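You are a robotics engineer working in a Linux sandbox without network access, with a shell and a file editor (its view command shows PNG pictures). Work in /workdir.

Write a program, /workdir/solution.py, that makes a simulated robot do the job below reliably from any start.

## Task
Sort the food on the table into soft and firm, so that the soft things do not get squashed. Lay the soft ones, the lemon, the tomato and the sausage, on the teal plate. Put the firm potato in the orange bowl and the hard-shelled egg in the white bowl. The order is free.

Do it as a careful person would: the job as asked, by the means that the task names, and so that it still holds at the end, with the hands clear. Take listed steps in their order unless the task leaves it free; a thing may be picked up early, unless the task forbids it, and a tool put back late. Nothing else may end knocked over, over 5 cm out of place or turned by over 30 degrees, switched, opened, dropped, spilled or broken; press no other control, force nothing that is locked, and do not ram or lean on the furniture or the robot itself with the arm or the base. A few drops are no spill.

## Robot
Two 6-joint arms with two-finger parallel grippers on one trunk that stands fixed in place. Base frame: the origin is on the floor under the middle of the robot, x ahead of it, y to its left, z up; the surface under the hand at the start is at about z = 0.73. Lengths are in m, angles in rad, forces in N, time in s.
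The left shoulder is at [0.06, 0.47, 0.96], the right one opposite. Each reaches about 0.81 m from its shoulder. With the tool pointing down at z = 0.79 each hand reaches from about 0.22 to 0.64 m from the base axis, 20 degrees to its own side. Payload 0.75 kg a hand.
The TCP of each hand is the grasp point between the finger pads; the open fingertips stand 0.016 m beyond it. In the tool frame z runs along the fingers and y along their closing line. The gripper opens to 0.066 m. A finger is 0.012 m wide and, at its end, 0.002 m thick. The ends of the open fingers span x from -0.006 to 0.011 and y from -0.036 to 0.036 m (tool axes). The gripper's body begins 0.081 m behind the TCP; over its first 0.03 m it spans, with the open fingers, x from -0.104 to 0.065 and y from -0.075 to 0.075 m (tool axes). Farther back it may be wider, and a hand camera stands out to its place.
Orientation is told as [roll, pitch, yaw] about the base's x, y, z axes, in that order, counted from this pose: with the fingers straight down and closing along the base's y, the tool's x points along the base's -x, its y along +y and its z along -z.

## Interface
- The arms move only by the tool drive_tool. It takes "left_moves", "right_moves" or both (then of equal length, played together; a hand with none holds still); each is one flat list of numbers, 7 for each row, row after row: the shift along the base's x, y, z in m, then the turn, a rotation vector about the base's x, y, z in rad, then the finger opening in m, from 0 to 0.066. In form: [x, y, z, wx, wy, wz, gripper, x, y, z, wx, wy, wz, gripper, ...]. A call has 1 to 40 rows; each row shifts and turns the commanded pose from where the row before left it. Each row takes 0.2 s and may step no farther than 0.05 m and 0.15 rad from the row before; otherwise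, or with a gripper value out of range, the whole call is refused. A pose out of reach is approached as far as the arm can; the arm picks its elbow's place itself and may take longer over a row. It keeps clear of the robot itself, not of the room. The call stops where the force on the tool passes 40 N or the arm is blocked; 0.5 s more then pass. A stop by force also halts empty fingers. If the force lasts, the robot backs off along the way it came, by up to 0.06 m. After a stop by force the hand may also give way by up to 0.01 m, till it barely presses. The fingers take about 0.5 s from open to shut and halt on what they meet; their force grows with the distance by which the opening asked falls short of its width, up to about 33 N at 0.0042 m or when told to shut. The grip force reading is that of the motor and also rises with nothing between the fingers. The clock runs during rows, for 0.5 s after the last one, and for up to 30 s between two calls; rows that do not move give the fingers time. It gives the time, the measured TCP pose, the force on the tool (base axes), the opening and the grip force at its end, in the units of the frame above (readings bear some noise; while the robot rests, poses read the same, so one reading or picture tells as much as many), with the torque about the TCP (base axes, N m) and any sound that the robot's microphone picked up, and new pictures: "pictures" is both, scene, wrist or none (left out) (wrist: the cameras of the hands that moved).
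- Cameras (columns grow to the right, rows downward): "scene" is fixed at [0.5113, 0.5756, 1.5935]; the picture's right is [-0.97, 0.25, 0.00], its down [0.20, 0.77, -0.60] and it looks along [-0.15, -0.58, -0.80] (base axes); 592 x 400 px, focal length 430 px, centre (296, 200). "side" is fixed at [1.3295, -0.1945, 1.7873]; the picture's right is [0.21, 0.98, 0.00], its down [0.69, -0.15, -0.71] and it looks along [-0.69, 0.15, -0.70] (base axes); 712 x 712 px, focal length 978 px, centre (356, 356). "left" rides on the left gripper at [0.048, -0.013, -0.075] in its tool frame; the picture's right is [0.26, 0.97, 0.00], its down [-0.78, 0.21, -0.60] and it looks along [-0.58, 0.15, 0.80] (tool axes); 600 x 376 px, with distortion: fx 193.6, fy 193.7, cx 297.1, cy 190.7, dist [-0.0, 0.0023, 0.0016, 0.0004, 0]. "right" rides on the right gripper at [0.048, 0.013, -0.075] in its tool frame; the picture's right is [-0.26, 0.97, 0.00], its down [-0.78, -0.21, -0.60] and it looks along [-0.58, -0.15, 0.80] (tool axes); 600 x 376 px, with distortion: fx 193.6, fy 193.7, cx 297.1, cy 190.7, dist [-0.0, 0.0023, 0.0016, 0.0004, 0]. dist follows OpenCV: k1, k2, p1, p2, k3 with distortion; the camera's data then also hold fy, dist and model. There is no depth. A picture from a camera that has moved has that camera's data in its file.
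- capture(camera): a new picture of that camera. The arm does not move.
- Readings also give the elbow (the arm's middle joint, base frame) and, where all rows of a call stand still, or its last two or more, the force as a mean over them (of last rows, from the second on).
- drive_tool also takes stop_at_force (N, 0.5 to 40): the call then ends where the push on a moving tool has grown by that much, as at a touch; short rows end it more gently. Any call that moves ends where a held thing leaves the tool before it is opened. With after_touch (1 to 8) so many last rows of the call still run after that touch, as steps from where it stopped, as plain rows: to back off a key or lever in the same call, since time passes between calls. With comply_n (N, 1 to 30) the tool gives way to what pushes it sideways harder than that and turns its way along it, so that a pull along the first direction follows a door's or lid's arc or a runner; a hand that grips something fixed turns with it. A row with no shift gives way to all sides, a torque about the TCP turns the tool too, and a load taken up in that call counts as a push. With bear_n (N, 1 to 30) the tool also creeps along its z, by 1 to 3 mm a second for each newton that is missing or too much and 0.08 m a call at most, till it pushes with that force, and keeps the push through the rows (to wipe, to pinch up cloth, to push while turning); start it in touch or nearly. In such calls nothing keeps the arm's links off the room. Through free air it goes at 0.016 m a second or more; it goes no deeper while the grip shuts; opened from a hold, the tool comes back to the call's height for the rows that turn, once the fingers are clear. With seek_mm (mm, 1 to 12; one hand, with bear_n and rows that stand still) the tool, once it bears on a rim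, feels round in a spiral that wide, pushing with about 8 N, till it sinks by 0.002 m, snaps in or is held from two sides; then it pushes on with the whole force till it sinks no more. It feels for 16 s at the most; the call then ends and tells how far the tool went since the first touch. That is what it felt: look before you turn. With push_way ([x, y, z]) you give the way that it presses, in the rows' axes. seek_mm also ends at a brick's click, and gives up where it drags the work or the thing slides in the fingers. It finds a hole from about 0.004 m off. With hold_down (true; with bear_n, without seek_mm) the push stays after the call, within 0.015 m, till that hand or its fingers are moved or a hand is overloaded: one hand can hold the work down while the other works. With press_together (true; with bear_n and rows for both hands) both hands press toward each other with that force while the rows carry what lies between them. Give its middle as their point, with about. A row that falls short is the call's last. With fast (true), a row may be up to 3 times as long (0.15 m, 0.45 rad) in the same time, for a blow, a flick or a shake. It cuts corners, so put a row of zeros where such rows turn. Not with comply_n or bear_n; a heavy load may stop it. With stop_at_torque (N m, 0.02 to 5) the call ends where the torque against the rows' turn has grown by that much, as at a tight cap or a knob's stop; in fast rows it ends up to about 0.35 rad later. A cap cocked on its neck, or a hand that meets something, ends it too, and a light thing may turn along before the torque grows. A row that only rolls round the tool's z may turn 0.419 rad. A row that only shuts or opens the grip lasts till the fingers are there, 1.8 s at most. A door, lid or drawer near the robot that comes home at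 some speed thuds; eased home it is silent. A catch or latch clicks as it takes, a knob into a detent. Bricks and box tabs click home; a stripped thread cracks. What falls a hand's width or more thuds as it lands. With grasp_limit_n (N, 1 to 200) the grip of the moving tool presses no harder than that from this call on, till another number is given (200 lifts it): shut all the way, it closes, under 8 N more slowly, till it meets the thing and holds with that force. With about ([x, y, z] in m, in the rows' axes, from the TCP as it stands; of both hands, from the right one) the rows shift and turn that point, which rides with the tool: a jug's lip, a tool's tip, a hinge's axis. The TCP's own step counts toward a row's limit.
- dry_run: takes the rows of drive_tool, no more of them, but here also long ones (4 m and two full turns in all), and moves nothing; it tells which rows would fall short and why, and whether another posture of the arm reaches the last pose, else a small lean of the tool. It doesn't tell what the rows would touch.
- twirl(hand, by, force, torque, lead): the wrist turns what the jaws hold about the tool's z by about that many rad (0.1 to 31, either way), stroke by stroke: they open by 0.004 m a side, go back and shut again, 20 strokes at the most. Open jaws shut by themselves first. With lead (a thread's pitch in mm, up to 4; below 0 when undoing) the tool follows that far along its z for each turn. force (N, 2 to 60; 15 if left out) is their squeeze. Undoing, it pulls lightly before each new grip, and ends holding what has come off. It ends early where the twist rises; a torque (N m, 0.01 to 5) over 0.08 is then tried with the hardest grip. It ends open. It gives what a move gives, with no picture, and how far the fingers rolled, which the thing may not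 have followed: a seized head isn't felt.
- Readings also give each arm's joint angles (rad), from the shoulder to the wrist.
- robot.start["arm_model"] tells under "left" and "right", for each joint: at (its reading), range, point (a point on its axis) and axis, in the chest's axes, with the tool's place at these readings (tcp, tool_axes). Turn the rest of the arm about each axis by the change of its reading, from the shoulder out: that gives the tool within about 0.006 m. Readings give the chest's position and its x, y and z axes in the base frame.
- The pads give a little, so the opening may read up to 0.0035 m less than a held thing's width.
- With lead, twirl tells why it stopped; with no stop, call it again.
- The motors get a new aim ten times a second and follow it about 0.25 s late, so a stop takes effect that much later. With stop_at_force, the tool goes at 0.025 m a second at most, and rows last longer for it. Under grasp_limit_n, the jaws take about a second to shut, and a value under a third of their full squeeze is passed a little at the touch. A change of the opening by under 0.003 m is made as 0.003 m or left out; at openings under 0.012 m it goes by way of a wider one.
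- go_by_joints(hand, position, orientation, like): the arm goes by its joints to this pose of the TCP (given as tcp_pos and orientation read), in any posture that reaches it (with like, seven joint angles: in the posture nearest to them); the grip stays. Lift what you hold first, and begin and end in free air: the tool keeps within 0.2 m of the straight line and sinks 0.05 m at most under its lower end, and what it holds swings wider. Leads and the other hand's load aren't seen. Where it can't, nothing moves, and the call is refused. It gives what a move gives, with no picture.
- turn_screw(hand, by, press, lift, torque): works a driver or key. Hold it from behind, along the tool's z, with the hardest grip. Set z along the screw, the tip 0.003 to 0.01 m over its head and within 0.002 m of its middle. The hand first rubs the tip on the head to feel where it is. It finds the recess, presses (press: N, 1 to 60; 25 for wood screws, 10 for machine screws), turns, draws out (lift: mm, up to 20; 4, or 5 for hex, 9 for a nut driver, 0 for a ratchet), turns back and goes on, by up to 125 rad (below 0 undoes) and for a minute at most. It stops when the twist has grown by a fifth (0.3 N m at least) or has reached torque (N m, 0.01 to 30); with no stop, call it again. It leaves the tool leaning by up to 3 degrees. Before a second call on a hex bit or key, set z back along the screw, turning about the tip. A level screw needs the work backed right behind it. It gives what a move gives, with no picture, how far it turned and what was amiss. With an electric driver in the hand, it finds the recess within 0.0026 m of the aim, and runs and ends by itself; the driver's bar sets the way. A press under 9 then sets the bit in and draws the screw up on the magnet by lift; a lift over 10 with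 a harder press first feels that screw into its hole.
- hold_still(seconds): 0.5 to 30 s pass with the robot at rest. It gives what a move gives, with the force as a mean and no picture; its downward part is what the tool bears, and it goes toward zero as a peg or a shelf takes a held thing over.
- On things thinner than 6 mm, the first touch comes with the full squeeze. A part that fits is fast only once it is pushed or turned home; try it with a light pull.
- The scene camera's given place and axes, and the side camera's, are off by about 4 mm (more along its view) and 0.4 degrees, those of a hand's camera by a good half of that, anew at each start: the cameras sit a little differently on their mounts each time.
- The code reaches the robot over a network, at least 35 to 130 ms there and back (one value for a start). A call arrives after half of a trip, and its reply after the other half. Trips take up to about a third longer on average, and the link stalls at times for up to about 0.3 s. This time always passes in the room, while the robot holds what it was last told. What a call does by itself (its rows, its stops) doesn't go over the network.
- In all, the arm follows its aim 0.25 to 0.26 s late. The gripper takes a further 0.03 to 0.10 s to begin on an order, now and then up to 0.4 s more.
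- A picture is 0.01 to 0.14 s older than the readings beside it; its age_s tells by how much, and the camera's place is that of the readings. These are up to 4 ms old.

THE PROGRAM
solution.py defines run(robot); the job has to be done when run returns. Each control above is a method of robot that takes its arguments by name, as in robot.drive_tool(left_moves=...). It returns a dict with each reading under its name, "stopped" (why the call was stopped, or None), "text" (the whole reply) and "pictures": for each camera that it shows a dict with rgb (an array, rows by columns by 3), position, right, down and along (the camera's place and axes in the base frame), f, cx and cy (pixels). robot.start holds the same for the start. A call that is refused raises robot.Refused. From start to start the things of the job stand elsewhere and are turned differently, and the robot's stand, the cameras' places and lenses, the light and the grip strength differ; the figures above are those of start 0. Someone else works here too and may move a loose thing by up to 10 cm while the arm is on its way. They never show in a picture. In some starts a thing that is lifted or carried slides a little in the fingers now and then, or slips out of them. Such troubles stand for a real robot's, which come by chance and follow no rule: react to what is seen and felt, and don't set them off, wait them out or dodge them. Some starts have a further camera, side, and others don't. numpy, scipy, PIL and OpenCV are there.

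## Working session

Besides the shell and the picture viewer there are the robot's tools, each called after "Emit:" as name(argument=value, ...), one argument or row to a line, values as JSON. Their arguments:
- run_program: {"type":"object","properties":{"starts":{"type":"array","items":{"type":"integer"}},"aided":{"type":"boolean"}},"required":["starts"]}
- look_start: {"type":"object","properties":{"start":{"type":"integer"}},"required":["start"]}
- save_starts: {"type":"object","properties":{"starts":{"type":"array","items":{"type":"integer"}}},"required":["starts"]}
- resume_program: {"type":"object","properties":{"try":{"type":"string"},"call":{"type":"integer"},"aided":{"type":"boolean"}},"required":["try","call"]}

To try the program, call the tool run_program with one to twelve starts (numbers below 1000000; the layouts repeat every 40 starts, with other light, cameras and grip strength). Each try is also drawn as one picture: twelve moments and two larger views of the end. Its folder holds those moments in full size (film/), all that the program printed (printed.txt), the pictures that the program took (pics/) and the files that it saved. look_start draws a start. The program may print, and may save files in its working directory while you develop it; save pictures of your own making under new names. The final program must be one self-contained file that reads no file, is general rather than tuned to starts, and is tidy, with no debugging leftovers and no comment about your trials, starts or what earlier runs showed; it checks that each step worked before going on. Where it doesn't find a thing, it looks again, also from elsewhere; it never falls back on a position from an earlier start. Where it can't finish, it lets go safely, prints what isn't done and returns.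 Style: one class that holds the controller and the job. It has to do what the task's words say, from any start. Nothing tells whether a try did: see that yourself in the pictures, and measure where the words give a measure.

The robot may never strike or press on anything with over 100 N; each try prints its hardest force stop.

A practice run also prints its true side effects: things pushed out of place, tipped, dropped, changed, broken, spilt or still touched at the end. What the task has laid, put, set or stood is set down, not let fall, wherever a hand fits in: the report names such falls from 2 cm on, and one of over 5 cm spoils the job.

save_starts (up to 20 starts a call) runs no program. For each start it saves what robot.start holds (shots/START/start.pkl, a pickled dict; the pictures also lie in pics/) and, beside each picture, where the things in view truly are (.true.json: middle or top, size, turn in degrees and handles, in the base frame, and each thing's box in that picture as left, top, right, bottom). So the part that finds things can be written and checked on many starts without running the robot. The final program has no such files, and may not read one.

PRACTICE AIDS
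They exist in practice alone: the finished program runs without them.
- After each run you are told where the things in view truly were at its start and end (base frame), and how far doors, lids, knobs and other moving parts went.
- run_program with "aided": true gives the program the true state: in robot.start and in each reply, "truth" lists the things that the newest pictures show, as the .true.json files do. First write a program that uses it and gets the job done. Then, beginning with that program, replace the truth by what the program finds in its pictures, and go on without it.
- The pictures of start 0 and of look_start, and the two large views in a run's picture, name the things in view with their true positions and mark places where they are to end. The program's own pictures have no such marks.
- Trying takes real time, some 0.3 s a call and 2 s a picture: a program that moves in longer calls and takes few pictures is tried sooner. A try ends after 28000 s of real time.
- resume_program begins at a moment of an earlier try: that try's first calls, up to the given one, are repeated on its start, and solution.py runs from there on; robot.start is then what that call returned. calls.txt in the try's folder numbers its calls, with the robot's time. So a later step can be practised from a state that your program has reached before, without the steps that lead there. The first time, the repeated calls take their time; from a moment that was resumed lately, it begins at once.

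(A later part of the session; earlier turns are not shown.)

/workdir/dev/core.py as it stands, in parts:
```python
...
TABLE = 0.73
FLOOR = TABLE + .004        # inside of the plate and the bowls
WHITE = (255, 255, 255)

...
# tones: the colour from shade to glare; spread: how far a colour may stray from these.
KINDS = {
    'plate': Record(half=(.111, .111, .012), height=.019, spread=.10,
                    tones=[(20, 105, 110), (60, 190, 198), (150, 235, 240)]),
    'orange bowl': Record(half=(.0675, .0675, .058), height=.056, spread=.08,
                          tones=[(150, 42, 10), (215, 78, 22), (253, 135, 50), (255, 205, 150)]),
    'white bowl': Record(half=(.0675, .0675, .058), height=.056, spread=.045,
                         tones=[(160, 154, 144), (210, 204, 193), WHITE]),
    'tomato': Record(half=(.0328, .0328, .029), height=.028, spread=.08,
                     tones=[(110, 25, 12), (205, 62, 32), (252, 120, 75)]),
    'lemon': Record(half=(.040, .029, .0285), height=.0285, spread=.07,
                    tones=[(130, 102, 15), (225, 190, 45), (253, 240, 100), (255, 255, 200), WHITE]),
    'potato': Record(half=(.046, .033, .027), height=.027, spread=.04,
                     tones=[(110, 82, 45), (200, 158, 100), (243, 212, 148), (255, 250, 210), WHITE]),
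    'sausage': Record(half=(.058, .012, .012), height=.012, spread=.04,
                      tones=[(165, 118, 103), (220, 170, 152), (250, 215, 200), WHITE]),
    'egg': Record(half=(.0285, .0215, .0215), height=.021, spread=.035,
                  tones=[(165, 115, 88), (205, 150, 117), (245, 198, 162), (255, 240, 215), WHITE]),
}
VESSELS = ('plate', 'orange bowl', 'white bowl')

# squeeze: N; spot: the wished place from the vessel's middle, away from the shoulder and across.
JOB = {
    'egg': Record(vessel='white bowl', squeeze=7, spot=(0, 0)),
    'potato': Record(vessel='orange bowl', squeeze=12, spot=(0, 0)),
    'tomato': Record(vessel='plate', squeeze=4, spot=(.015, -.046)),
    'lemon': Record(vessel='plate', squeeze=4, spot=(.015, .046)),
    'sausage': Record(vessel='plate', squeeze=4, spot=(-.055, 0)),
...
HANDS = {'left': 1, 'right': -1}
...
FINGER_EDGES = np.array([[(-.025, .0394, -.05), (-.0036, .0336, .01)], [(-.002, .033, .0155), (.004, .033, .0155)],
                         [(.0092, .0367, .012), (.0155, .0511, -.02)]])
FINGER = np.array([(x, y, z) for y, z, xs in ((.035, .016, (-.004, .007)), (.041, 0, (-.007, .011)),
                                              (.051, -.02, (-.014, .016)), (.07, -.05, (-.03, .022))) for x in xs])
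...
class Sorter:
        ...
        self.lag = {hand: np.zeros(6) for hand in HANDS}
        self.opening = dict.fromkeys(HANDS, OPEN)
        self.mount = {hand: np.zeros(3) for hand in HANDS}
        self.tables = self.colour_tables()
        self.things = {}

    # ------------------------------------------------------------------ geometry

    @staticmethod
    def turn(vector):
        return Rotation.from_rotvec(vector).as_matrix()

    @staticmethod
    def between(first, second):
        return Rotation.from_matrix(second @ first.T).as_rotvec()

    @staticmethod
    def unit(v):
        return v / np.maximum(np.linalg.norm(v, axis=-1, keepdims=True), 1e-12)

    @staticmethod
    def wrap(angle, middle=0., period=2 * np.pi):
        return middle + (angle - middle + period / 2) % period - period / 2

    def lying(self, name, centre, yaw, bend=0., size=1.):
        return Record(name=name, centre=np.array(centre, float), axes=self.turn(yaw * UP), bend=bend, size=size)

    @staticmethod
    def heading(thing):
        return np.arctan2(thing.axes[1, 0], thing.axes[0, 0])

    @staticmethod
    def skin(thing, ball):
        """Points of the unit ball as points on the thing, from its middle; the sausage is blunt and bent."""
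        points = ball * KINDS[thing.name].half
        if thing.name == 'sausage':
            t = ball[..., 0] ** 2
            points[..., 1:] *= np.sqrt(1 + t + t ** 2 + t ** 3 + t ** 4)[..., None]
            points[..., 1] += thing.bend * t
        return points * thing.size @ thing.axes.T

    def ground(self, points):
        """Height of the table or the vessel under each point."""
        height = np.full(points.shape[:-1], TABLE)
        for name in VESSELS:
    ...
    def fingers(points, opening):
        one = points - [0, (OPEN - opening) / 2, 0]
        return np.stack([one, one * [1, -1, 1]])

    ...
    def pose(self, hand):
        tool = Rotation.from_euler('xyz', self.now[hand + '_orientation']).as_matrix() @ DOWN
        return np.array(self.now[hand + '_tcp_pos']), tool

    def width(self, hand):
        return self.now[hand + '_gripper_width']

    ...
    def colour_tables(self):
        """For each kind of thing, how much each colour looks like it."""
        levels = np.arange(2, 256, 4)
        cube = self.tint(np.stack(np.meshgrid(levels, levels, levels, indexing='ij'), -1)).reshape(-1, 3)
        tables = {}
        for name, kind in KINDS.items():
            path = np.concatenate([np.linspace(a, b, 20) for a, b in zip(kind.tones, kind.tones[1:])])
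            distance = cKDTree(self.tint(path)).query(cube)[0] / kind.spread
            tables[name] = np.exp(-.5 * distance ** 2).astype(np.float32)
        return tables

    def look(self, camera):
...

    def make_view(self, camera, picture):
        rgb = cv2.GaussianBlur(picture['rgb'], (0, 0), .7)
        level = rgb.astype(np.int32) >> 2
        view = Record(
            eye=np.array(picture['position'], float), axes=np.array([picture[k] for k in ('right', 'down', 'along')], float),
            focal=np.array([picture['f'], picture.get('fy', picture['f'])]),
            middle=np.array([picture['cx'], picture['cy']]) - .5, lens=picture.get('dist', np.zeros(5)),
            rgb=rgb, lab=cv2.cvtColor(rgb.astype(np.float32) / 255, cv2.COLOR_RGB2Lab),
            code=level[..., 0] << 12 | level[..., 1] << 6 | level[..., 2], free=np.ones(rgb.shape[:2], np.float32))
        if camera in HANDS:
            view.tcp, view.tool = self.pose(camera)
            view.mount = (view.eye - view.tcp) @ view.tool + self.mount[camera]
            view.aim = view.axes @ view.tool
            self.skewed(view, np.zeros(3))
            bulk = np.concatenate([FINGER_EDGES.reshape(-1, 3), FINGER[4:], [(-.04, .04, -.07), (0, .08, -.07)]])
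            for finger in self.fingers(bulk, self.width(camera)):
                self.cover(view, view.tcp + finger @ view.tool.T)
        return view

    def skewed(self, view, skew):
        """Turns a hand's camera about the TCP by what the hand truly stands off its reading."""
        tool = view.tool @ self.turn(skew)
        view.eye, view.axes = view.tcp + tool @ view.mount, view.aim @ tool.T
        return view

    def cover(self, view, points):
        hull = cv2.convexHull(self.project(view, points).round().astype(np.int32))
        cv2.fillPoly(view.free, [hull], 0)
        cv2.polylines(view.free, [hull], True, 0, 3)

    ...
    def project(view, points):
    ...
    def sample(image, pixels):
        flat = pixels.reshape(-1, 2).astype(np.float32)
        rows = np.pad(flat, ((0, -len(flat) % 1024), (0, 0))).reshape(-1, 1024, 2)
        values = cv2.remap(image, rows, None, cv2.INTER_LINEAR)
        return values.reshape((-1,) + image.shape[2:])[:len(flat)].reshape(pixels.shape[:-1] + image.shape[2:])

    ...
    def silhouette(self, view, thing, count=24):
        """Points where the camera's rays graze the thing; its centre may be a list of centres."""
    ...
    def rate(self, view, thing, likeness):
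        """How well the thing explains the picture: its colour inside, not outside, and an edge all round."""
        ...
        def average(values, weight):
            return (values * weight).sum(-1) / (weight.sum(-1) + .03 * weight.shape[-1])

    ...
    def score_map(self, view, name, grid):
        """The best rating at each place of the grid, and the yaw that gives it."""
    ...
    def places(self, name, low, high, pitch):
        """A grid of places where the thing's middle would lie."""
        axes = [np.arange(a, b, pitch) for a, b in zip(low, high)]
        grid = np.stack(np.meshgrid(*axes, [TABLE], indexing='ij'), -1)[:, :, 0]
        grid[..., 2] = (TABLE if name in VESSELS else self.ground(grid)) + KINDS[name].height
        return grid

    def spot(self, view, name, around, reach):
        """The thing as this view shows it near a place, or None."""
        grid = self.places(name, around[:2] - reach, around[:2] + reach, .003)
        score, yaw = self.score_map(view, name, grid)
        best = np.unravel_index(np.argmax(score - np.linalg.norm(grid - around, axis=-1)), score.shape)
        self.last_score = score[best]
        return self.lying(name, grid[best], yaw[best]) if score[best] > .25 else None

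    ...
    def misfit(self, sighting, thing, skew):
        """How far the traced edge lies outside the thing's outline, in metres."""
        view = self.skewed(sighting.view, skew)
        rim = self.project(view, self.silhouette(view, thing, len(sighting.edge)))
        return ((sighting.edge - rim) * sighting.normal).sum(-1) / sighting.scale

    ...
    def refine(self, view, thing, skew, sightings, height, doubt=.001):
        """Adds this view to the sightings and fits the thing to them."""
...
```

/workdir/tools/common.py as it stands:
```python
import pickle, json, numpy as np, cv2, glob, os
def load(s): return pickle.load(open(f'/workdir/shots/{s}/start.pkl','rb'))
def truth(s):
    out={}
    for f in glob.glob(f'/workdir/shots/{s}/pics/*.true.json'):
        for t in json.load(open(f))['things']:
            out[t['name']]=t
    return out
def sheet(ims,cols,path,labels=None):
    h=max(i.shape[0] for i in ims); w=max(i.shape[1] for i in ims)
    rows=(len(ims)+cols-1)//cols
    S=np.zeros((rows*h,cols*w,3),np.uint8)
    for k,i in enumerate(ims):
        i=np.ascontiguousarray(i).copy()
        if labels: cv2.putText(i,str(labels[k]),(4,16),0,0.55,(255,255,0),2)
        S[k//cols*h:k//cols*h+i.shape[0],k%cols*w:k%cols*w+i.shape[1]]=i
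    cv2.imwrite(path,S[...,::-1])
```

View /workdir/view/a.png

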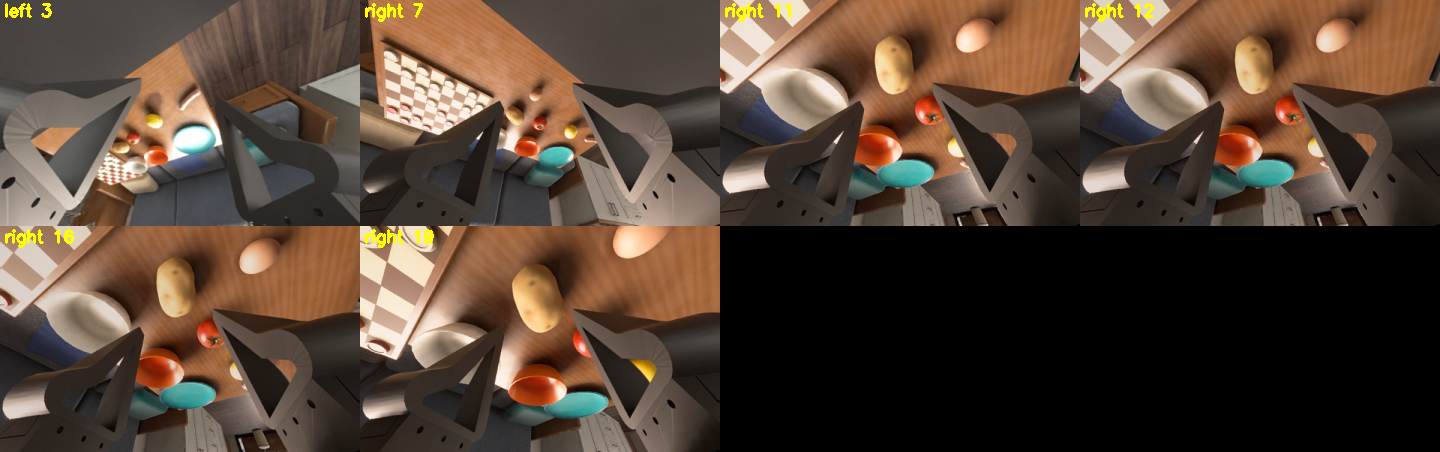

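```bash
cd /workdir; cat > tools/mkset.py <<'E'
# labelled views: (tag, camera, picture, reply, {name: fitted thing})
import sys; sys.path.insert(0,'/workdir/tools'); sys.path.insert(0,'/workdir/dev')
from common import *; from core import *
TN={'plate':'teal melamine plate','orange bowl':'orange melamine bowl','white bowl':'white melamine bowl'}
def axis(t):
    if 'corners' not in t: return np.radians(t['yaw'])+(np.pi/2 if t['name']=='egg' else 0)
    c=np.array(t['corners']); d=max([c[2]-c[0],c[3]-c[1]],key=np.linalg.norm); return np.arctan2(d[1],d[0])
def true_things(X,T):
    out={}
    for n in KINDS:
        t=T.get(TN.get(n,n))
        if t:
            c=np.array(t['centre'])
            if n in VESSELS: c[2]=TABLE+KINDS[n].height
            out[n]=X.lying(n,c,axis(t))
    return out
def views(kind):
    X=Sorter(Record(start=None))
    if 'fixed' in kind:
        for s in list(range(20))+list(range(40,60))+list(range(80,100)):
            d=load(s); T=true_things(X,truth(s))
            for cam in('scene','side'): yield X,f'{s}',cam,d,T,None
    if 'wrist' in kind:
        DL=pickle.load(open('/workdir/tools/dl.pkl','rb'))
        for f in sorted(glob.glob('/workdir/runs/007_*/log.pkl')+glob.glob('/workdir/runs/010_*/log.pkl')):
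            L=pickle.load(open(f,'rb')); s=int(f.split('start')[1].split('/')[0]); T=true_things(X,truth(s))
            for t,h,r in L[2:]:
                X.now=r; X.mount[h]=DL[s,h]; yield X,f'{s}',h,r,T,{v:k for k,v in TN.items()}.get(t,t)
E
cat > /tmp/t3.py <<'E'
import sys; sys.path.insert(0,'/workdir/tools')
from mkset import *
np.set_printoptions(precision=3,suppress=True,linewidth=200)
rows=[]; PX=[]
for X,s,cam,d,T,target in views('fixed wrist'):
    v=X.make_view(cam,d['pictures'][cam]); rgb=v.rgb.astype(np.float32)+1
    def med(px):
        px=px[(px.max(1)<250)&(px.max(1)>25)]
        return np.median(np.log(px[:,[0,2]]/px[:,1:2]),0) if len(px)>5 else np.full(2,np.nan)
    g=np.stack(np.meshgrid(np.arange(.3,.7,.005),np.arange(-.35,.35,.005),[TABLE]),-1).reshape(-1,3); u=X.project(v,g); ok=X.sample(v.free,u)>.99
    tab=X.sample(rgb,u)[ok]; row={'cam':cam in HANDS,'table':med(tab)}
    tt=tab[(tab[:,0]>tab[:,2]*1.15)&(tab[:,0]<tab[:,2]*3)]; row['table2']=med(tt); row['tv']=np.median(tt[:,0]) if len(tt) else 0
    px=rgb[::2,::2].reshape(-1,3); px=px[(px.max(1)<250)&(px.max(1)>30)]; c=np.log(px[:,[0,2]]/px[:,1:2]); m=np.zeros(2)
    for sg in(.2,.12,.08,.06,.05): w=np.exp(-.5*((c-m)**2).sum(1)/sg**2); m=w@c/w.sum()
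    row['grey']=m
    if cam in HANDS: row['robot']=med(rgb[v.free==0])
    else:
        g=np.stack(np.meshgrid(np.arange(0,.14,.005),np.arange(-.35,.35,.005),[.87]),-1).reshape(-1,3); u=X.project(v,g); row['robot']=med(X.sample(rgb,u)[X.sample(v.free,u)>.99])
    for n,t in T.items():
        if target and n!=target: continue
        grid=X.places(n,t.centre[:2]-.02,t.centre[:2]+.02,.002); like=np.sqrt(np.sqrt(X.tables[n][v.code]))
        sc=X.rate(v,X.lying(n,grid.reshape(-1,3),X.heading(t)),like); t=X.lying(n,grid.reshape(-1,3)[sc.argmax()],X.heading(t))
        rim=X.project(v,X.silhouette(v,t,48)); M=np.zeros(v.free.shape,np.uint8); cv2.fillPoly(M,[rim.round().astype(np.int32)],1)
        k=int(max(3,.008*v.focal[0]/np.linalg.norm(t.centre-v.eye)))|1; M=cv2.erode(M,cv2.getStructuringElement(cv2.MORPH_ELLIPSE,(k,k)))
        p=rgb[(M>0)&(v.free>0)]; row[n]=med(p)
        if len(p): PX.append((s,cam,n,p[np.random.randint(0,len(p),150)]-1,row))
    rows.append(row)
pickle.dump(PX,open('/workdir/tools/px2.pkl','wb'))
for w in(0,1):
    R=[r for r in rows if r['cam']==w]; print('wrist' if w else 'fixed')
    for k in('table','table2','grey','robot'): a=np.array([r[k] for r in R]); print('  ',k,np.nanmedian(a,0),np.nanstd(a,0))
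    for n in KINDS:
        q=[r for r in R if n in r]; a=np.array([r[n] for r in q]); sd=lambda x:(np.nanpercentile(x,92,0)-np.nanpercentile(x,8,0))/2.8
        print('  ',n.ljust(11),np.nanmedian(a,0),'raw',sd(a),*[f'{k} {sd(a-[r[k] for r in q])}' for k in('table2','grey','robot')])
E
python3 /tmp/t3.py
```

```text
fixed
   table [ 0.338 -0.345] [0.048 0.064]
   table2 [ 0.348 -0.359] [0.044 0.057]
   grey [ 0.064 -0.036] [0.054 0.05 ]
   robot [0.014 0.018] [0.047 0.044]
   plate       [-1.044  0.035] raw [0.112 0.034] table2 [0.11  0.033] grey [0.123 0.033] robot [0.101 0.016]
   orange bowl [ 0.827 -0.916] raw [0.15  0.271] table2 [0.142 0.267] grey [0.144 0.273] robot [0.151 0.275]
   white bowl  [ 0.032 -0.057] raw [0.033 0.038] table2 [0.019 0.038] grey [0.038 0.041] robot [0.02  0.023]
   tomato      [ 0.909 -0.583] raw [0.124 0.119] table2 [0.126 0.112] grey [0.155 0.122] robot [0.138 0.112]
   lemon       [ 0.134 -0.971] raw [0.072 0.431] table2 [0.069 0.449] grey [0.079 0.434] robot [0.067 0.436]
   potato      [ 0.209 -0.427] raw [0.055 0.059] table2 [0.047 0.062] grey [0.058 0.062] robot [0.046 0.048]
   sausage     [ 0.222 -0.092] raw [0.058 0.035] table2 [0.05  0.042] grey [0.066 0.039] robot [0.052 0.024]
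   egg         [ 0.271 -0.22 ] raw [0.066 0.047] table2 [0.071 0.048] grey [0.073 0.048] robot [0.066 0.037]
wrist
   table [ 0.27  -0.251] [0.302 0.11 ]
   table2 [ 0.303 -0.284] [0.058 0.066]
   grey [ 0.047 -0.03 ] [0.043 0.034]
   robot [ 0.05  -0.029] [0.044 0.034]
   plate       [-1.033  0.029] raw [0.11  0.021] table2 [0.108 0.032] grey [0.101 0.009] robot [0.101 0.004]
   orange bowl [ 0.949 -1.035] raw [0.116 0.205] table2 [0.103 0.195] grey [0.095 0.196] robot [0.093 0.191]
   white bowl  [ 0.039 -0.077] raw [0.041 0.033] table2 [0.11 0.1 ] grey [0.014 0.02 ] robot [0.017 0.019]
   tomato      [ 0.88  -0.546] raw [0.096 0.058] table2 [0.1   0.065] grey [0.088 0.046] robot [0.093 0.044]
   lemon       [ 0.186 -1.444] raw [0.06  0.431] table2 [0.074 0.428] grey [0.071 0.422] robot [0.071 0.422]
   potato      [ 0.24  -0.473] raw [0.048 0.054] table2 [0.04  0.049] grey [0.048 0.044] robot [0.043 0.038]
   sausage     [ 0.238 -0.087] raw [0.059 0.032] table2 [0.071 0.078] grey [0.061 0.022] robot [0.055 0.018]
   egg         [ 0.334 -0.253] raw [0.048 0.046] table2 [0.085 0.074] grey [0.046 0.023] robot [0.048 0.024]
```

```bash
cd /workdir; cat > /tmp/t4.py <<'E'
import sys; sys.path.insert(0,'/workdir/tools')
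from mkset import *
np.set_printoptions(precision=2,suppress=True,linewidth=200)
PX=pickle.load(open('/workdir/tools/px2.pkl','rb'))
for n in KINDS:
    P=[];raw=[]
    for s,cam,nn,p,row in PX:
        if nn!=n: continue
        m=np.nan_to_num(row['robot']-([.05,-.03] if cam in HANDS else [.014,.018])); P.append(p*np.exp(-np.array([m[0],0,m[1]]))); raw.append(p)
    P=np.concatenate(P); raw=np.concatenate(raw); top=P.max(1); print(n)
    for lo,hi in((0,90),(90,130),(130,170),(170,210),(210,235),(235,250),(250,999)):
        i=(raw.max(1)>=lo)&(raw.max(1)<hi)
        if i.sum()<50: continue
        q=P[i]; a=(q[:,0]-q[:,1])/(q.max(1)+8); b=(q[:,1]-q[:,2])/(q.max(1)+8); hue=np.degrees(np.arctan2(b,a)); sat=np.hypot(a,b)
        print('   ',lo,'%.2f'%i.mean(),np.median(q,0).round(),'hue',np.percentile(hue,[5,50,95]).round(),'sat',np.percentile(sat,[5,50,95]))
print([sum(np.isnan(r['robot'][0]) for s,c,n,p,r in PX if n=='egg' and c==k) for k in('scene','side')])
E
python3 /tmp/t4.py
```

```text
plate
    90 0.04 [ 42. 109. 119.] hue [-178. -173. -141.] sat [0.28 0.53 0.66]
    130 0.27 [ 53. 148. 155.] hue [-179. -176. -152.] sat [0.33 0.58 0.67]
    170 0.48 [ 63. 182. 189.] hue [-179. -177. -164.] sat [0.37 0.61 0.69]
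    210 0.17 [ 75. 211. 218.] hue [-179. -177. -161.] sat [0.31 0.6  0.69]
    235 0.03 [ 92. 231. 237.] hue [-179. -177.  179.] sat [0.08 0.56 0.68]
    250 0.01 [125. 245. 247.] hue [-180. -169.  179.] sat [0.05 0.47 0.68]
orange bowl
    90 0.02 [123.  39.  13.] hue [12. 16. 26.] sat [0.57 0.68 0.75]
    130 0.13 [155.  52.  15.] hue [12. 18. 28.] sat [0.5  0.67 0.75]
    170 0.22 [191.  72.  24.] hue [14. 21. 32.] sat [0.46 0.65 0.74]
    210 0.19 [223. 107.  44.] hue [16. 28. 38.] sat [0.18 0.57 0.68]
    235 0.17 [241. 148.  90.] hue [20. 32. 60.] sat [0.05 0.44 0.64]
    250 0.27 [250. 195. 147.] hue [-119.   37.   97.] sat [0.03 0.29 0.57]
white bowl
    90 0.03 [115. 108.  98.] hue [48. 58. 71.] sat [0.07 0.1  0.12]
    130 0.12 [155. 147. 135.] hue [42. 56. 72.] sat [0.05 0.09 0.12]
    170 0.21 [191. 183. 170.] hue [33. 59. 81.] sat [0.03 0.08 0.12]
    210 0.18 [222. 219. 209.] hue [-113.   58.  105.] sat [0.02 0.05 0.1 ]
    235 0.15 [239. 238. 233.] hue [-156.   55.  147.] sat [0.01 0.03 0.08]
    250 0.31 [251. 254. 252.] hue [-165.   16.  147.] sat [0.01 0.04 0.1 ]
tomato
    0 0.02 [76. 58. 34.] hue [  9.  69. 104.] sat [0.24 0.36 0.74]
    90 0.08 [116.  48.  29.] hue [ 8. 17. 88.] sat [0.24 0.58 0.75]
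    130 0.17 [152.  60.  34.] hue [ 8. 16. 56.] sat [0.3  0.61 0.73]
    170 0.22 [192.  75.  40.] hue [ 9. 16. 35.] sat [0.4  0.61 0.74]
    210 0.19 [224.  87.  47.] hue [ 8. 15. 25.] sat [0.43 0.62 0.72]
    235 0.16 [242. 105.  68.] hue [ 8. 13. 23.] sat [0.33 0.57 0.7 ]
    250 0.16 [250. 127.  95.] hue [ 6. 13. 23.] sat [0.12 0.5  0.65]
lemon
    90 0.00 [122.  88.  18.] hue [52. 66. 70.] sat [0.47 0.6  0.67]
    130 0.04 [156. 121.  23.] hue [57. 70. 75.] sat [0.44 0.63 0.7 ]
    170 0.09 [195. 158.  35.] hue [65. 73. 77.] sat [0.42 0.63 0.73]
    210 0.16 [228. 200.  78.] hue [68. 77. 88.] sat [0.1  0.53 0.71]
    235 0.20 [241. 233. 144.] hue [ 70.  82. 100.] sat [0.04 0.36 0.66]
    250 0.51 [252. 254. 199.] hue [-88.  86. 129.] sat [0.03 0.21 0.55]
potato
    0 0.00 [81. 52. 26.] hue [33. 46. 54.] sat [0.38 0.43 0.48]
    90 0.05 [114.  82.  46.] hue [40. 48. 56.] sat [0.36 0.39 0.44]
    130 0.10 [154. 117.  71.] hue [44. 51. 57.] sat [0.34 0.36 0.4 ]
    170 0.15 [192. 150.  95.] hue [47. 53. 59.] sat [0.32 0.35 0.38]
    210 0.21 [224. 187. 125.] hue [51. 59. 81.] sat [0.15 0.31 0.35]
    235 0.20 [240. 211. 148.] hue [55. 63. 83.] sat [0.11 0.28 0.34]
    250 0.30 [250. 238. 178.] hue [ 59.  74. 113.] sat [0.08 0.24 0.31]
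sausage
    0 0.00 [81. 55. 44.] hue [-35.  22.  32.] sat [0.05 0.33 0.44]
    90 0.02 [117.  80.  61.] hue [14. 24. 34.] sat [0.24 0.33 0.4 ]
    130 0.06 [153. 112.  95.] hue [14. 21. 35.] sat [0.21 0.28 0.36]
    170 0.15 [196. 149. 133.] hue [14. 19. 31.] sat [0.18 0.25 0.29]
    210 0.24 [226. 181. 164.] hue [15. 20. 29.] sat [0.11 0.21 0.26]
    235 0.23 [243. 205. 189.] hue [15. 22. 41.] sat [0.04 0.17 0.24]
    250 0.29 [251. 234. 221.] hue [-136.   27.   92.] sat [0.02 0.09 0.2 ]
egg
    0 0.00 [79. 52. 36.] hue [24. 28. 31.] sat [0.32 0.35 0.39]
    90 0.04 [114.  76.  56.] hue [24. 27. 31.] sat [0.3  0.35 0.4 ]
    130 0.10 [151. 106.  81.] hue [26. 28. 34.] sat [0.28 0.33 0.37]
    170 0.15 [191. 139. 110.] hue [26. 29. 41.] sat [0.22 0.3  0.34]
    210 0.19 [224. 175. 141.] hue [28. 33. 49.] sat [0.09 0.26 0.31]
    235 0.19 [240. 205. 174.] hue [31. 38. 77.] sat [0.03 0.2  0.29]
    250 0.32 [251. 237. 212.] hue [-127.   51.  132.] sat [0.03 0.12 0.25]
[np.int64(0), np.int64(0)]
```

```bash
cd /workdir; python3 - <<'E'
import re
s=open('dev/core.py').read()
a=s.index("KINDS = {"); b=s.index("VESSELS = (")
s=s[:a]+'''KINDS = {
    'plate': Record(half=(.111, .111, .012), height=.019, spread=.16,
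                    tones=[(35, 105, 114), (63, 182, 189), (95, 235, 240), (160, 245, 247)]),
    'orange bowl': Record(half=(.0675, .0675, .058), height=.056, spread=.12,
                          tones=[(123, 39, 13), (191, 72, 24), (223, 107, 44), (243, 148, 85), (252, 200, 150)]),
    'white bowl': Record(half=(.0675, .0675, .058), height=.056, spread=.06,
                         tones=[(115, 108, 98), (191, 183, 170), (222, 219, 209), WHITE]),
    'tomato': Record(half=(.0333, .0333, .029), height=.028, spread=.12,
                     tones=[(90, 25, 14), (152, 50, 28), (224, 82, 44), (252, 127, 92)]),
    'lemon': Record(half=(.041, .0295, .029), height=.0285, spread=.11,
                    tones=[(122, 88, 18), (195, 158, 33), (230, 200, 62), (245, 235, 125), (253, 254, 200), WHITE]),
    'potato': Record(half=(.047, .0335, .0275), height=.027, spread=.055,
                     tones=[(85, 58, 30), (154, 117, 71), (192, 150, 95), (224, 186, 123), (242, 213, 149),
                            (252, 242, 182), WHITE]),
    'sausage': Record(half=(.059, .0123, .012), height=.012, spread=.05,
                      tones=[(117, 80, 65), (196, 149, 133), (226, 181, 164), (243, 205, 189), WHITE]),
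    'egg': Record(half=(.028, .0215, .0215), height=.021, spread=.045,
                  tones=[(85, 56, 40), (151, 106, 81), (191, 139, 110), (224, 174, 141), (242, 205, 173),
                         (252, 237, 210), WHITE]),
}
'''+s[b:]
s=s.replace("""            tables[name] = np.exp(-.5 * distance ** 2).astype(np.float32)
""","""            telling = 1 if name == 'white bowl' else np.clip(.5 + 4 * np.hypot(cube[:, 0], cube[:, 1]), 0, 1)
            tables[name] = (telling / (1 + distance ** 4)).astype(np.float32)
""")
a=s.index("    def make_view("); b=s.index("    def skewed(")
s=s[:a]+'''    def make_view(self, camera, picture):
        """A picture with its geometry, the fingers masked out and the colours balanced on the robot's grey."""
        rgb = cv2.GaussianBlur(picture['rgb'], (0, 0), .7).astype(np.float32)
        view = Record(
            eye=np.array(picture['position'], float), axes=np.array([picture[k] for k in ('right', 'down', 'along')], float),
            focal=np.array([picture['f'], picture.get('fy', picture['f'])]),
            middle=np.array([picture['cx'], picture['cy']]) - .5, lens=picture.get('dist', np.zeros(5)),
            rgb=rgb, free=np.ones(rgb.shape[:2], np.float32))
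        if camera in HANDS:
            view.tcp, view.tool = self.pose(camera)
            view.mount = (view.eye - view.tcp) @ view.tool + self.mount[camera]
            view.aim = view.axes @ view.tool
            self.skewed(view, np.zeros(3))
            bulk = np.concatenate([FINGER_EDGES.reshape(-1, 3), FINGER[4:], [(-.04, .04, -.07), (0, .08, -.07)]])
            for finger in self.fingers(bulk, self.width(camera)):
                self.cover(view, view.tcp + finger @ view.tool.T)
            grey, usual = rgb[view.free == 0], (1.05, 1, .97)
        else:
            deck = np.stack(np.meshgrid(np.arange(0, .14, .005), np.arange(-.35, .35, .005), DECK), -1).reshape(-1, 3)
            grey, usual = self.sample(rgb, self.project(view, deck)), (1.014, 1, 1.018)
        grey = grey[(grey.min(-1) > 20) & (grey.max(-1) < 250)]
        gain = np.clip(usual / np.median(grey / grey[:, 1:2], 0), .85, 1.18) if len(grey) > 50 else 1
        rgb = np.minimum(rgb * (1 + (gain - 1) * np.minimum((255 - rgb) / 20, 1)), 255).astype(np.float32)
        level = rgb.astype(np.int32) >> 2
        view.code = level[..., 0] << 12 | level[..., 1] << 6 | level[..., 2]
        view.lab = cv2.cvtColor(rgb / 255, cv2.COLOR_RGB2Lab)
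        return view

'''+s[b:]
s=s.replace("WHITE = (255","DECK = .87                  # top of the robot's grey platform\nWHITE = (255")
s=s.replace('''    def spot(self, view''','''    @staticmethod
    def spread_out(score, inner, outer):
        """The best score between inner and outer grid steps from each place."""
        steps = np.arange(-outer, outer + 1)
        away = np.hypot(steps[:, None], steps)
        return cv2.dilate(score, ((away >= inner) & (away <= outer)).astype(np.uint8))

    def search(self, views, name):
        """The likeliest place of the thing on the whole table and its score; patterns that repeat count less."""
        pitch = .004
        grid = self.places(name, (.16, -.56), (.84, .56), pitch)
        maps = [self.score_map(view, name, grid) for view in views]
        scores = []
        for score, _ in maps:
            score = np.maximum(score, 0)
            if name not in VESSELS:
                score = score - .7 * self.spread_out(score, int(max(.04, KINDS[name].half[0]) / pitch), int(.09 / pitch))
            scores.append(np.maximum(score, 0))
        total = np.mean([self.spread_out(score, 0, 3) for score in scores], 0)
        peak = np.unravel_index(total.argmax(), total.shape)
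        near = np.linalg.norm(grid - grid[peak], axis=-1) < .025
        bests = [np.unravel_index((score * near).argmax(), score.shape) for score in scores]
        weights = np.array([score[best] * near[best] for score, best in zip(scores, bests)]) ** 2 + 1e-9
        centre = np.average([grid[best] for best in bests], 0, weights)
        clearest = weights.argmax()
        self.debug = total, grid
        return self.lying(name, centre, maps[clearest][1][bests[clearest]]), total[peak]

    def spot(self, view''')
open('dev/core.py','w').write(s)
E
cat > tools/tfind.py <<'E'
import sys,time; sys.path.insert(0,'/workdir/tools')
from mkset import *
from multiprocessing import Pool
cv2.setNumThreads(1)
np.set_printoptions(precision=2,suppress=True,linewidth=200)
X=Sorter(Record(start=None))
def one(a):
    s,cams=a; d=load(s); T=true_things(X,truth(s)); X.things={}; vs=[X.make_view(c,d['pictures'][c]) for c in cams]; out=[]
    for n in KINDS:
        t0=time.time(); t,sc=X.search(vs,n); tot,grid=X.debug; dist=np.linalg.norm((grid-T[n].centre)[...,:2],axis=-1)
        j=np.unravel_index((tot*(dist>.06)).argmax(),tot.shape)
        out.append((s,cams,n,(tot*(dist<.03)).max(),tot[j],np.linalg.norm((t.centre-T[n].centre)[:2]),grid[j],time.time()-t0,abs(X.wrap(X.heading(t)-X.heading(T[n]),0,np.pi))))
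        X.things[n]=t if out[-1][5]<.03 else T[n]
        if n not in VESSELS:
            for v in vs: X.cover(v,X.silhouette(v,X.things[n]))
    return out
if __name__=='__main__':
    S=list(range(20))+list(range(40,60))+list(range(80,100)); ims=[];lab=[]
    for cams in [c.split('+') for c in sys.argv[1:]]:
        out=sum(Pool(2).map(one,[(s,cams) for s in S]),[]); print(cams)
        for n in KINDS:
            o=[x for x in out if x[2]==n]; a=np.array([x[3] for x in o]); b=np.array([x[4] for x in o]); e=np.array([x[5] for x in o])
            print(' ',n.ljust(12),'true',np.percentile(a,[0,5,50]),'false',np.percentile(b,[50,95,100]),'wrong',(b>a).sum(),'err',np.percentile(e,[50,95,100])*1000,'yaw %.0f'%np.degrees(np.percentile([x[8] for x in o],95)),'t',round(np.mean([x[7] for x in o]),2))
            for x in sorted(o,key=lambda x:x[3]-x[4])[:5]:
                if x[3]-x[4]>.1: break
                p=load(x[0])['pictures'][cams[0]]; v=X.make_view(cams[0],p); c=true_things(X,truth(x[0]))[n].centre
                ims.append(np.hstack([cv2.resize(cv2.getRectSubPix(p['rgb'],(80,80),tuple(X.project(v,q).tolist())),(120,120)) for q in(c,x[6])])); lab.append(f'{x[0]}{cams[0][:2]}{len(cams)} {n[:4]} {x[3]:.2f} {x[4]:.2f}')
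    if ims: sheet(ims,6,'/workdir/view/a.png',lab)
E
time python3 tools/tfind.py scene scene+side
```

```text
['scene']
  plate        true [0.48 0.65 0.75] false [0.16 0.22 0.27] wrong 0 err [ 7.04 16.39 19.72] yaw 88 t 0.05
  orange bowl  true [0.36 0.43 0.59] false [0.21 0.28 0.36] wrong 0 err [ 6.2  14.35 23.09] yaw 87 t 0.21
  white bowl   true [0.53 0.63 0.84] false [0.24 0.41 0.46] wrong 0 err [ 6.89 14.32 18.97] yaw 84 t 0.15
  tomato       true [0.41 0.47 0.59] false [0.12 0.23 0.29] wrong 0 err [ 9.67 18.73 25.63] yaw 78 t 0.03
  lemon        true [0.55 0.59 0.7 ] false [0.33 0.59 0.66] wrong 1 err [  8.03  20.06 208.24] yaw 32 t 0.17
  potato       true [0.39 0.42 0.6 ] false [0.16 0.24 0.34] wrong 0 err [ 7.71 18.98 25.55] yaw 24 t 0.23
  sausage      true [0.29 0.35 0.53] false [0.18 0.3  0.33] wrong 0 err [ 8.15 17.52 37.48] yaw 13 t 0.36
  egg          true [0.17 0.32 0.54] false [0.25 0.44 0.5 ] wrong 2 err [  9.24  22.93 515.25] yaw 70 t 0.32
['scene', 'side']
  plate        true [0.63 0.68 0.74] false [0.13 0.18 0.2 ] wrong 0 err [ 4.39 10.53 11.48] yaw 88 t 0.11
  orange bowl  true [0.42 0.46 0.6 ] false [0.17 0.22 0.27] wrong 0 err [ 3.51  9.77 13.35] yaw 87 t 0.42
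  white bowl   true [0.68 0.74 0.83] false [0.22 0.3  0.36] wrong 0 err [ 4.38  9.48 10.78] yaw 84 t 0.3
  tomato       true [0.45 0.5  0.59] false [0.11 0.17 0.25] wrong 0 err [ 6.03 12.99 17.92] yaw 78 t 0.06
  lemon        true [0.57 0.6  0.71] false [0.32 0.56 0.64] wrong 0 err [ 5.25  8.84 16.79] yaw 21 t 0.34
  potato       true [0.47 0.49 0.6 ] false [0.13 0.19 0.23] wrong 0 err [ 5.27 10.76 14.05] yaw 17 t 0.5
  sausage      true [0.37 0.44 0.54] false [0.13 0.18 0.21] wrong 0 err [ 5.47 10.27 19.37] yaw 10 t 0.74
  egg          true [0.27 0.34 0.53] false [0.21 0.33 0.34] wrong 0 err [ 6.4  13.01 16.19] yaw 75 t 0.69
real	2m30.620s
user	4m36.143s
sys	0m6.347s
```

View /workdir/view/a.png

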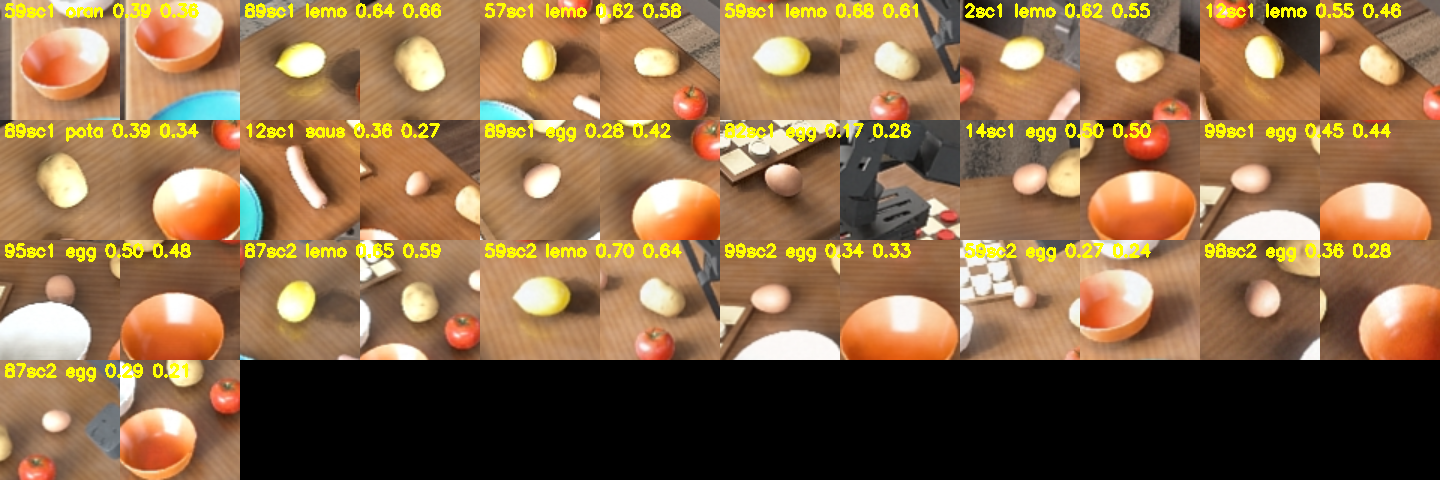

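```bash
cd /workdir; python3 - <<'E'
s=open('dev/core.py').read()
s=s.replace("""        return tables
""","""        tables['lemon'] *= 1 - .7 * tables['potato']
        return tables
""")
open('dev/core.py','w').write(s)
E
cat > /tmp/t5.py <<'E'
import sys; sys.path.insert(0,'/workdir/tools')
from mkset import *
np.set_printoptions(precision=2,suppress=True,linewidth=200)
R={}; ims=[];lab=[]; last=None
for X,s,cam,d,T,target in views('wrist'):
    k=0 if last!=(s,cam,target) else k+1; last=(s,cam,target)
    v=X.make_view(cam,d['pictures'][cam]); c=T[target].centre; X.things={n:T[n] for n in VESSELS}
    r=R.setdefault((target,k),[])
    grid=X.places(target,c[:2]-.13,c[:2]+.13,.003 if k==0 else .006) if k==0 else X.places(target,c[:2]-.025,c[:2]+.025,.003); sc,_=X.score_map(v,target,grid); dist=np.linalg.norm((grid-c)[...,:2],axis=-1)
    row=[(sc*(dist<.03)).max(),(sc*(dist>.05)).max()]
    if k==0 and target in JOB:
        for n in JOB: row.append(X.score_map(v,n,X.places(n,c[:2]-.025,c[:2]+.025,.003))[0].max())
    r.append(row)
    if row[0]<.33 or row[1]>row[0]-.1: ims.append(cv2.resize(v.rgb.astype(np.uint8),None,fx=.5,fy=.5)); lab.append(f'{s} {target} {k} {row[0]:.2f} {row[1]:.2f}')
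print(list(JOB))
for k,r in sorted(R.items()): r=np.array(r); print(k,'true',np.percentile(r[:,0],[0,50]),'false',r[:,1].max().round(2),'others',r[:,2:].max(0))
if ims: sheet(ims,5,'/workdir/view/a.png',lab)
E
time python3 /tmp/t5.py
```

```text
['egg', 'potato', 'tomato', 'lemon', 'sausage']
('egg', 0) true [0.32 0.48] false 0.42 others [0.62 0.11 0.   0.   0.14]
('egg', 1) true [0.23 0.51] false 0.0 others []
('egg', 2) true [0.24 0.56] false 0.0 others []
('lemon', 0) true [0.57 0.66] false 0.15 others [0.33 0.23 0.   0.82 0.19]
('lemon', 1) true [0.61 0.7 ] false 0.0 others []
('lemon', 2) true [0.63 0.7 ] false 0.0 others []
('orange bowl', 0) true [0.58 0.65] false 0.34 others []
('orange bowl', 1) true [0.55 0.63] false 0.0 others []
('plate', 0) true [0.51 0.72] false 0.32 others []
('plate', 1) true [0.51 0.74] false 0.0 others []
('potato', 0) true [0.38 0.71] false 0.18 others [0.07 0.78 0.   0.31 0.  ]
('potato', 1) true [0.4  0.74] false 0.0 others []
('potato', 2) true [0.39 0.68] false 0.0 others []
('sausage', 0) true [0.52 0.66] false 0.43 others [0.33 0.1  0.   0.05 0.75]
('sausage', 1) true [0.48 0.63] false 0.0 others []
('sausage', 2) true [0.53 0.62] false 0.0 others []
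('tomato', 0) true [0.57 0.63] false 0.49 others [0.15 0.03 0.71 0.   0.13]
('tomato', 1) true [0.55 0.63] false 0.0 others []
('tomato', 2) true [0.55 0.63] false 0.0 others []
('white bowl', 0) true [0.62 0.8 ] false 0.26 others []
('white bowl', 1) true [0.53 0.72] false 0.0 others []
real	0m11.650s
user	0m11.959s
sys	0m0.289s
```

View /workdir/view/a.png

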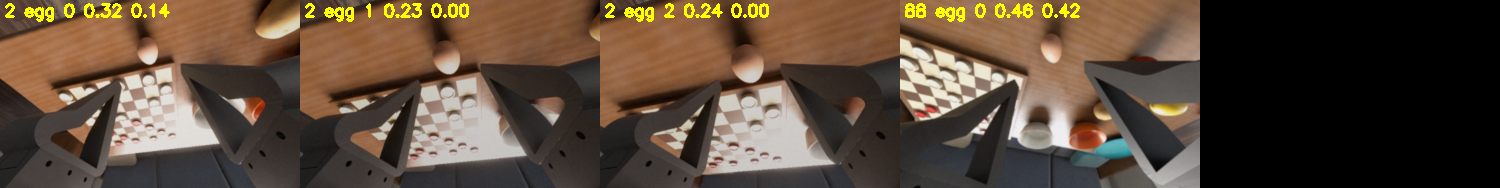

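```bash
cd /workdir; cat > /tmp/t6.py <<'E'
import sys; sys.path.insert(0,'/workdir/tools')
from mkset import *
np.set_printoptions(precision=2,suppress=True,linewidth=200)
R={}; last=None; ims=[];lab=[]
def qual(X,v,n,grid,sc,yw):
    i=np.unravel_index(sc.argmax(),sc.shape)
    if sc[i]<.1: return [sc[i],0,0,0],None
    t=X.lying(n,grid[i],yw[i]); S=[]; t,sk=X.refine(v,t,np.zeros(3),S,t.centre[2]); s=S[-1]; m=X.misfit(s,t,sk); vis=s.weight>0
    X.skewed(v,np.zeros(3)); q=np.sum(np.minimum(s.weight*1.5,1)/(1+(m/.0025)**4))/(vis.sum()+5)
    return [sc[i],q,vis.mean(),t.size],s
for X,s,cam,d,T,target in views('wrist'):
    k=0 if last!=(s,cam,target) else k+1; last=(s,cam,target)
    if target not in JOB or k==1: continue
    v=X.make_view(cam,d['pictures'][cam]); c=T[target].centre; X.things={n:T[n] for n in VESSELS}
    grid=X.places(target,c[:2]-.025,c[:2]+.025,.003); sc,yw=X.score_map(v,target,grid)
    R.setdefault((target,'true'),[]).append(qual(X,v,target,grid,sc,yw)[0])
    if k: continue
    for n in JOB:
        grid=X.places(n,c[:2]-.13,c[:2]+.13,.004); sc,yw=X.score_map(v,n,grid); sc=sc*(np.linalg.norm(grid-T[n].centre,axis=-1)>.06)
        q,S=qual(X,v,n,grid,sc,yw); R.setdefault((n,'false'),[]).append(q)
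        if q[0]*q[1]>.2:
            im=v.rgb.astype(np.uint8); cv2.polylines(im,[S.edge.astype(np.int32)],True,(0,255,0),2); ims.append(cv2.resize(im,None,fx=.5,fy=.5)); lab.append(f'{s} {n} {q[0]:.2f} {q[1]:.2f} {q[2]:.2f} {q[3]:.2f}')
for k,r in sorted(R.items()):
    r=np.array(r); p=[0,10,50] if k[1]=='true' else [50,90,100]
    print(k,'score',np.percentile(r[:,0],p),'quality',np.percentile(r[:,1],p),'prod',np.percentile(r[:,0]*r[:,1],p),'size',np.percentile(r[:,3],[0,100]))
if ims: sheet(ims,5,'/workdir/view/a.png',lab)
E
time python3 /tmp/t6.py
```

```text
('egg', 'false') score [0.23 0.32 0.47] quality [0.52 0.72 0.88] prod [0.12 0.2  0.36] size [0.98 1.03]
('egg', 'true') score [0.24 0.37 0.52] quality [0.8  0.83 0.85] prod [0.19 0.32 0.44] size [0.97 1.02]
('lemon', 'false') score [0.07 0.23 0.31] quality [0.   0.71 0.86] prod [0.   0.16 0.23] size [0.   1.03]
('lemon', 'true') score [0.57 0.62 0.66] quality [0.89 0.89 0.9 ] prod [0.51 0.57 0.61] size [0.98 1.01]
('potato', 'false') score [0.1  0.21 0.34] quality [0.34 0.76 0.85] prod [0.04 0.16 0.27] size [0.   1.02]
('potato', 'true') score [0.38 0.5  0.7 ] quality [0.76 0.79 0.82] prod [0.31 0.4  0.58] size [0.99 1.02]
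('sausage', 'false') score [0.17 0.28 0.4 ] quality [0.52 0.66 0.81] prod [0.09 0.18 0.27] size [0.   1.03]
('sausage', 'true') score [0.52 0.55 0.64] quality [0.75 0.89 0.9 ] prod [0.47 0.47 0.59] size [1.   1.02]
('tomato', 'false') score [0.   0.3  0.45] quality [0.   0.54 0.77] prod [0.   0.15 0.35] size [0.   1.05]
('tomato', 'true') score [0.55 0.58 0.63] quality [0.86 0.88 0.93] prod [0.49 0.53 0.58] size [1.   1.02]
real	0m24.096s
user	0m24.336s
sys	0m0.115s
```

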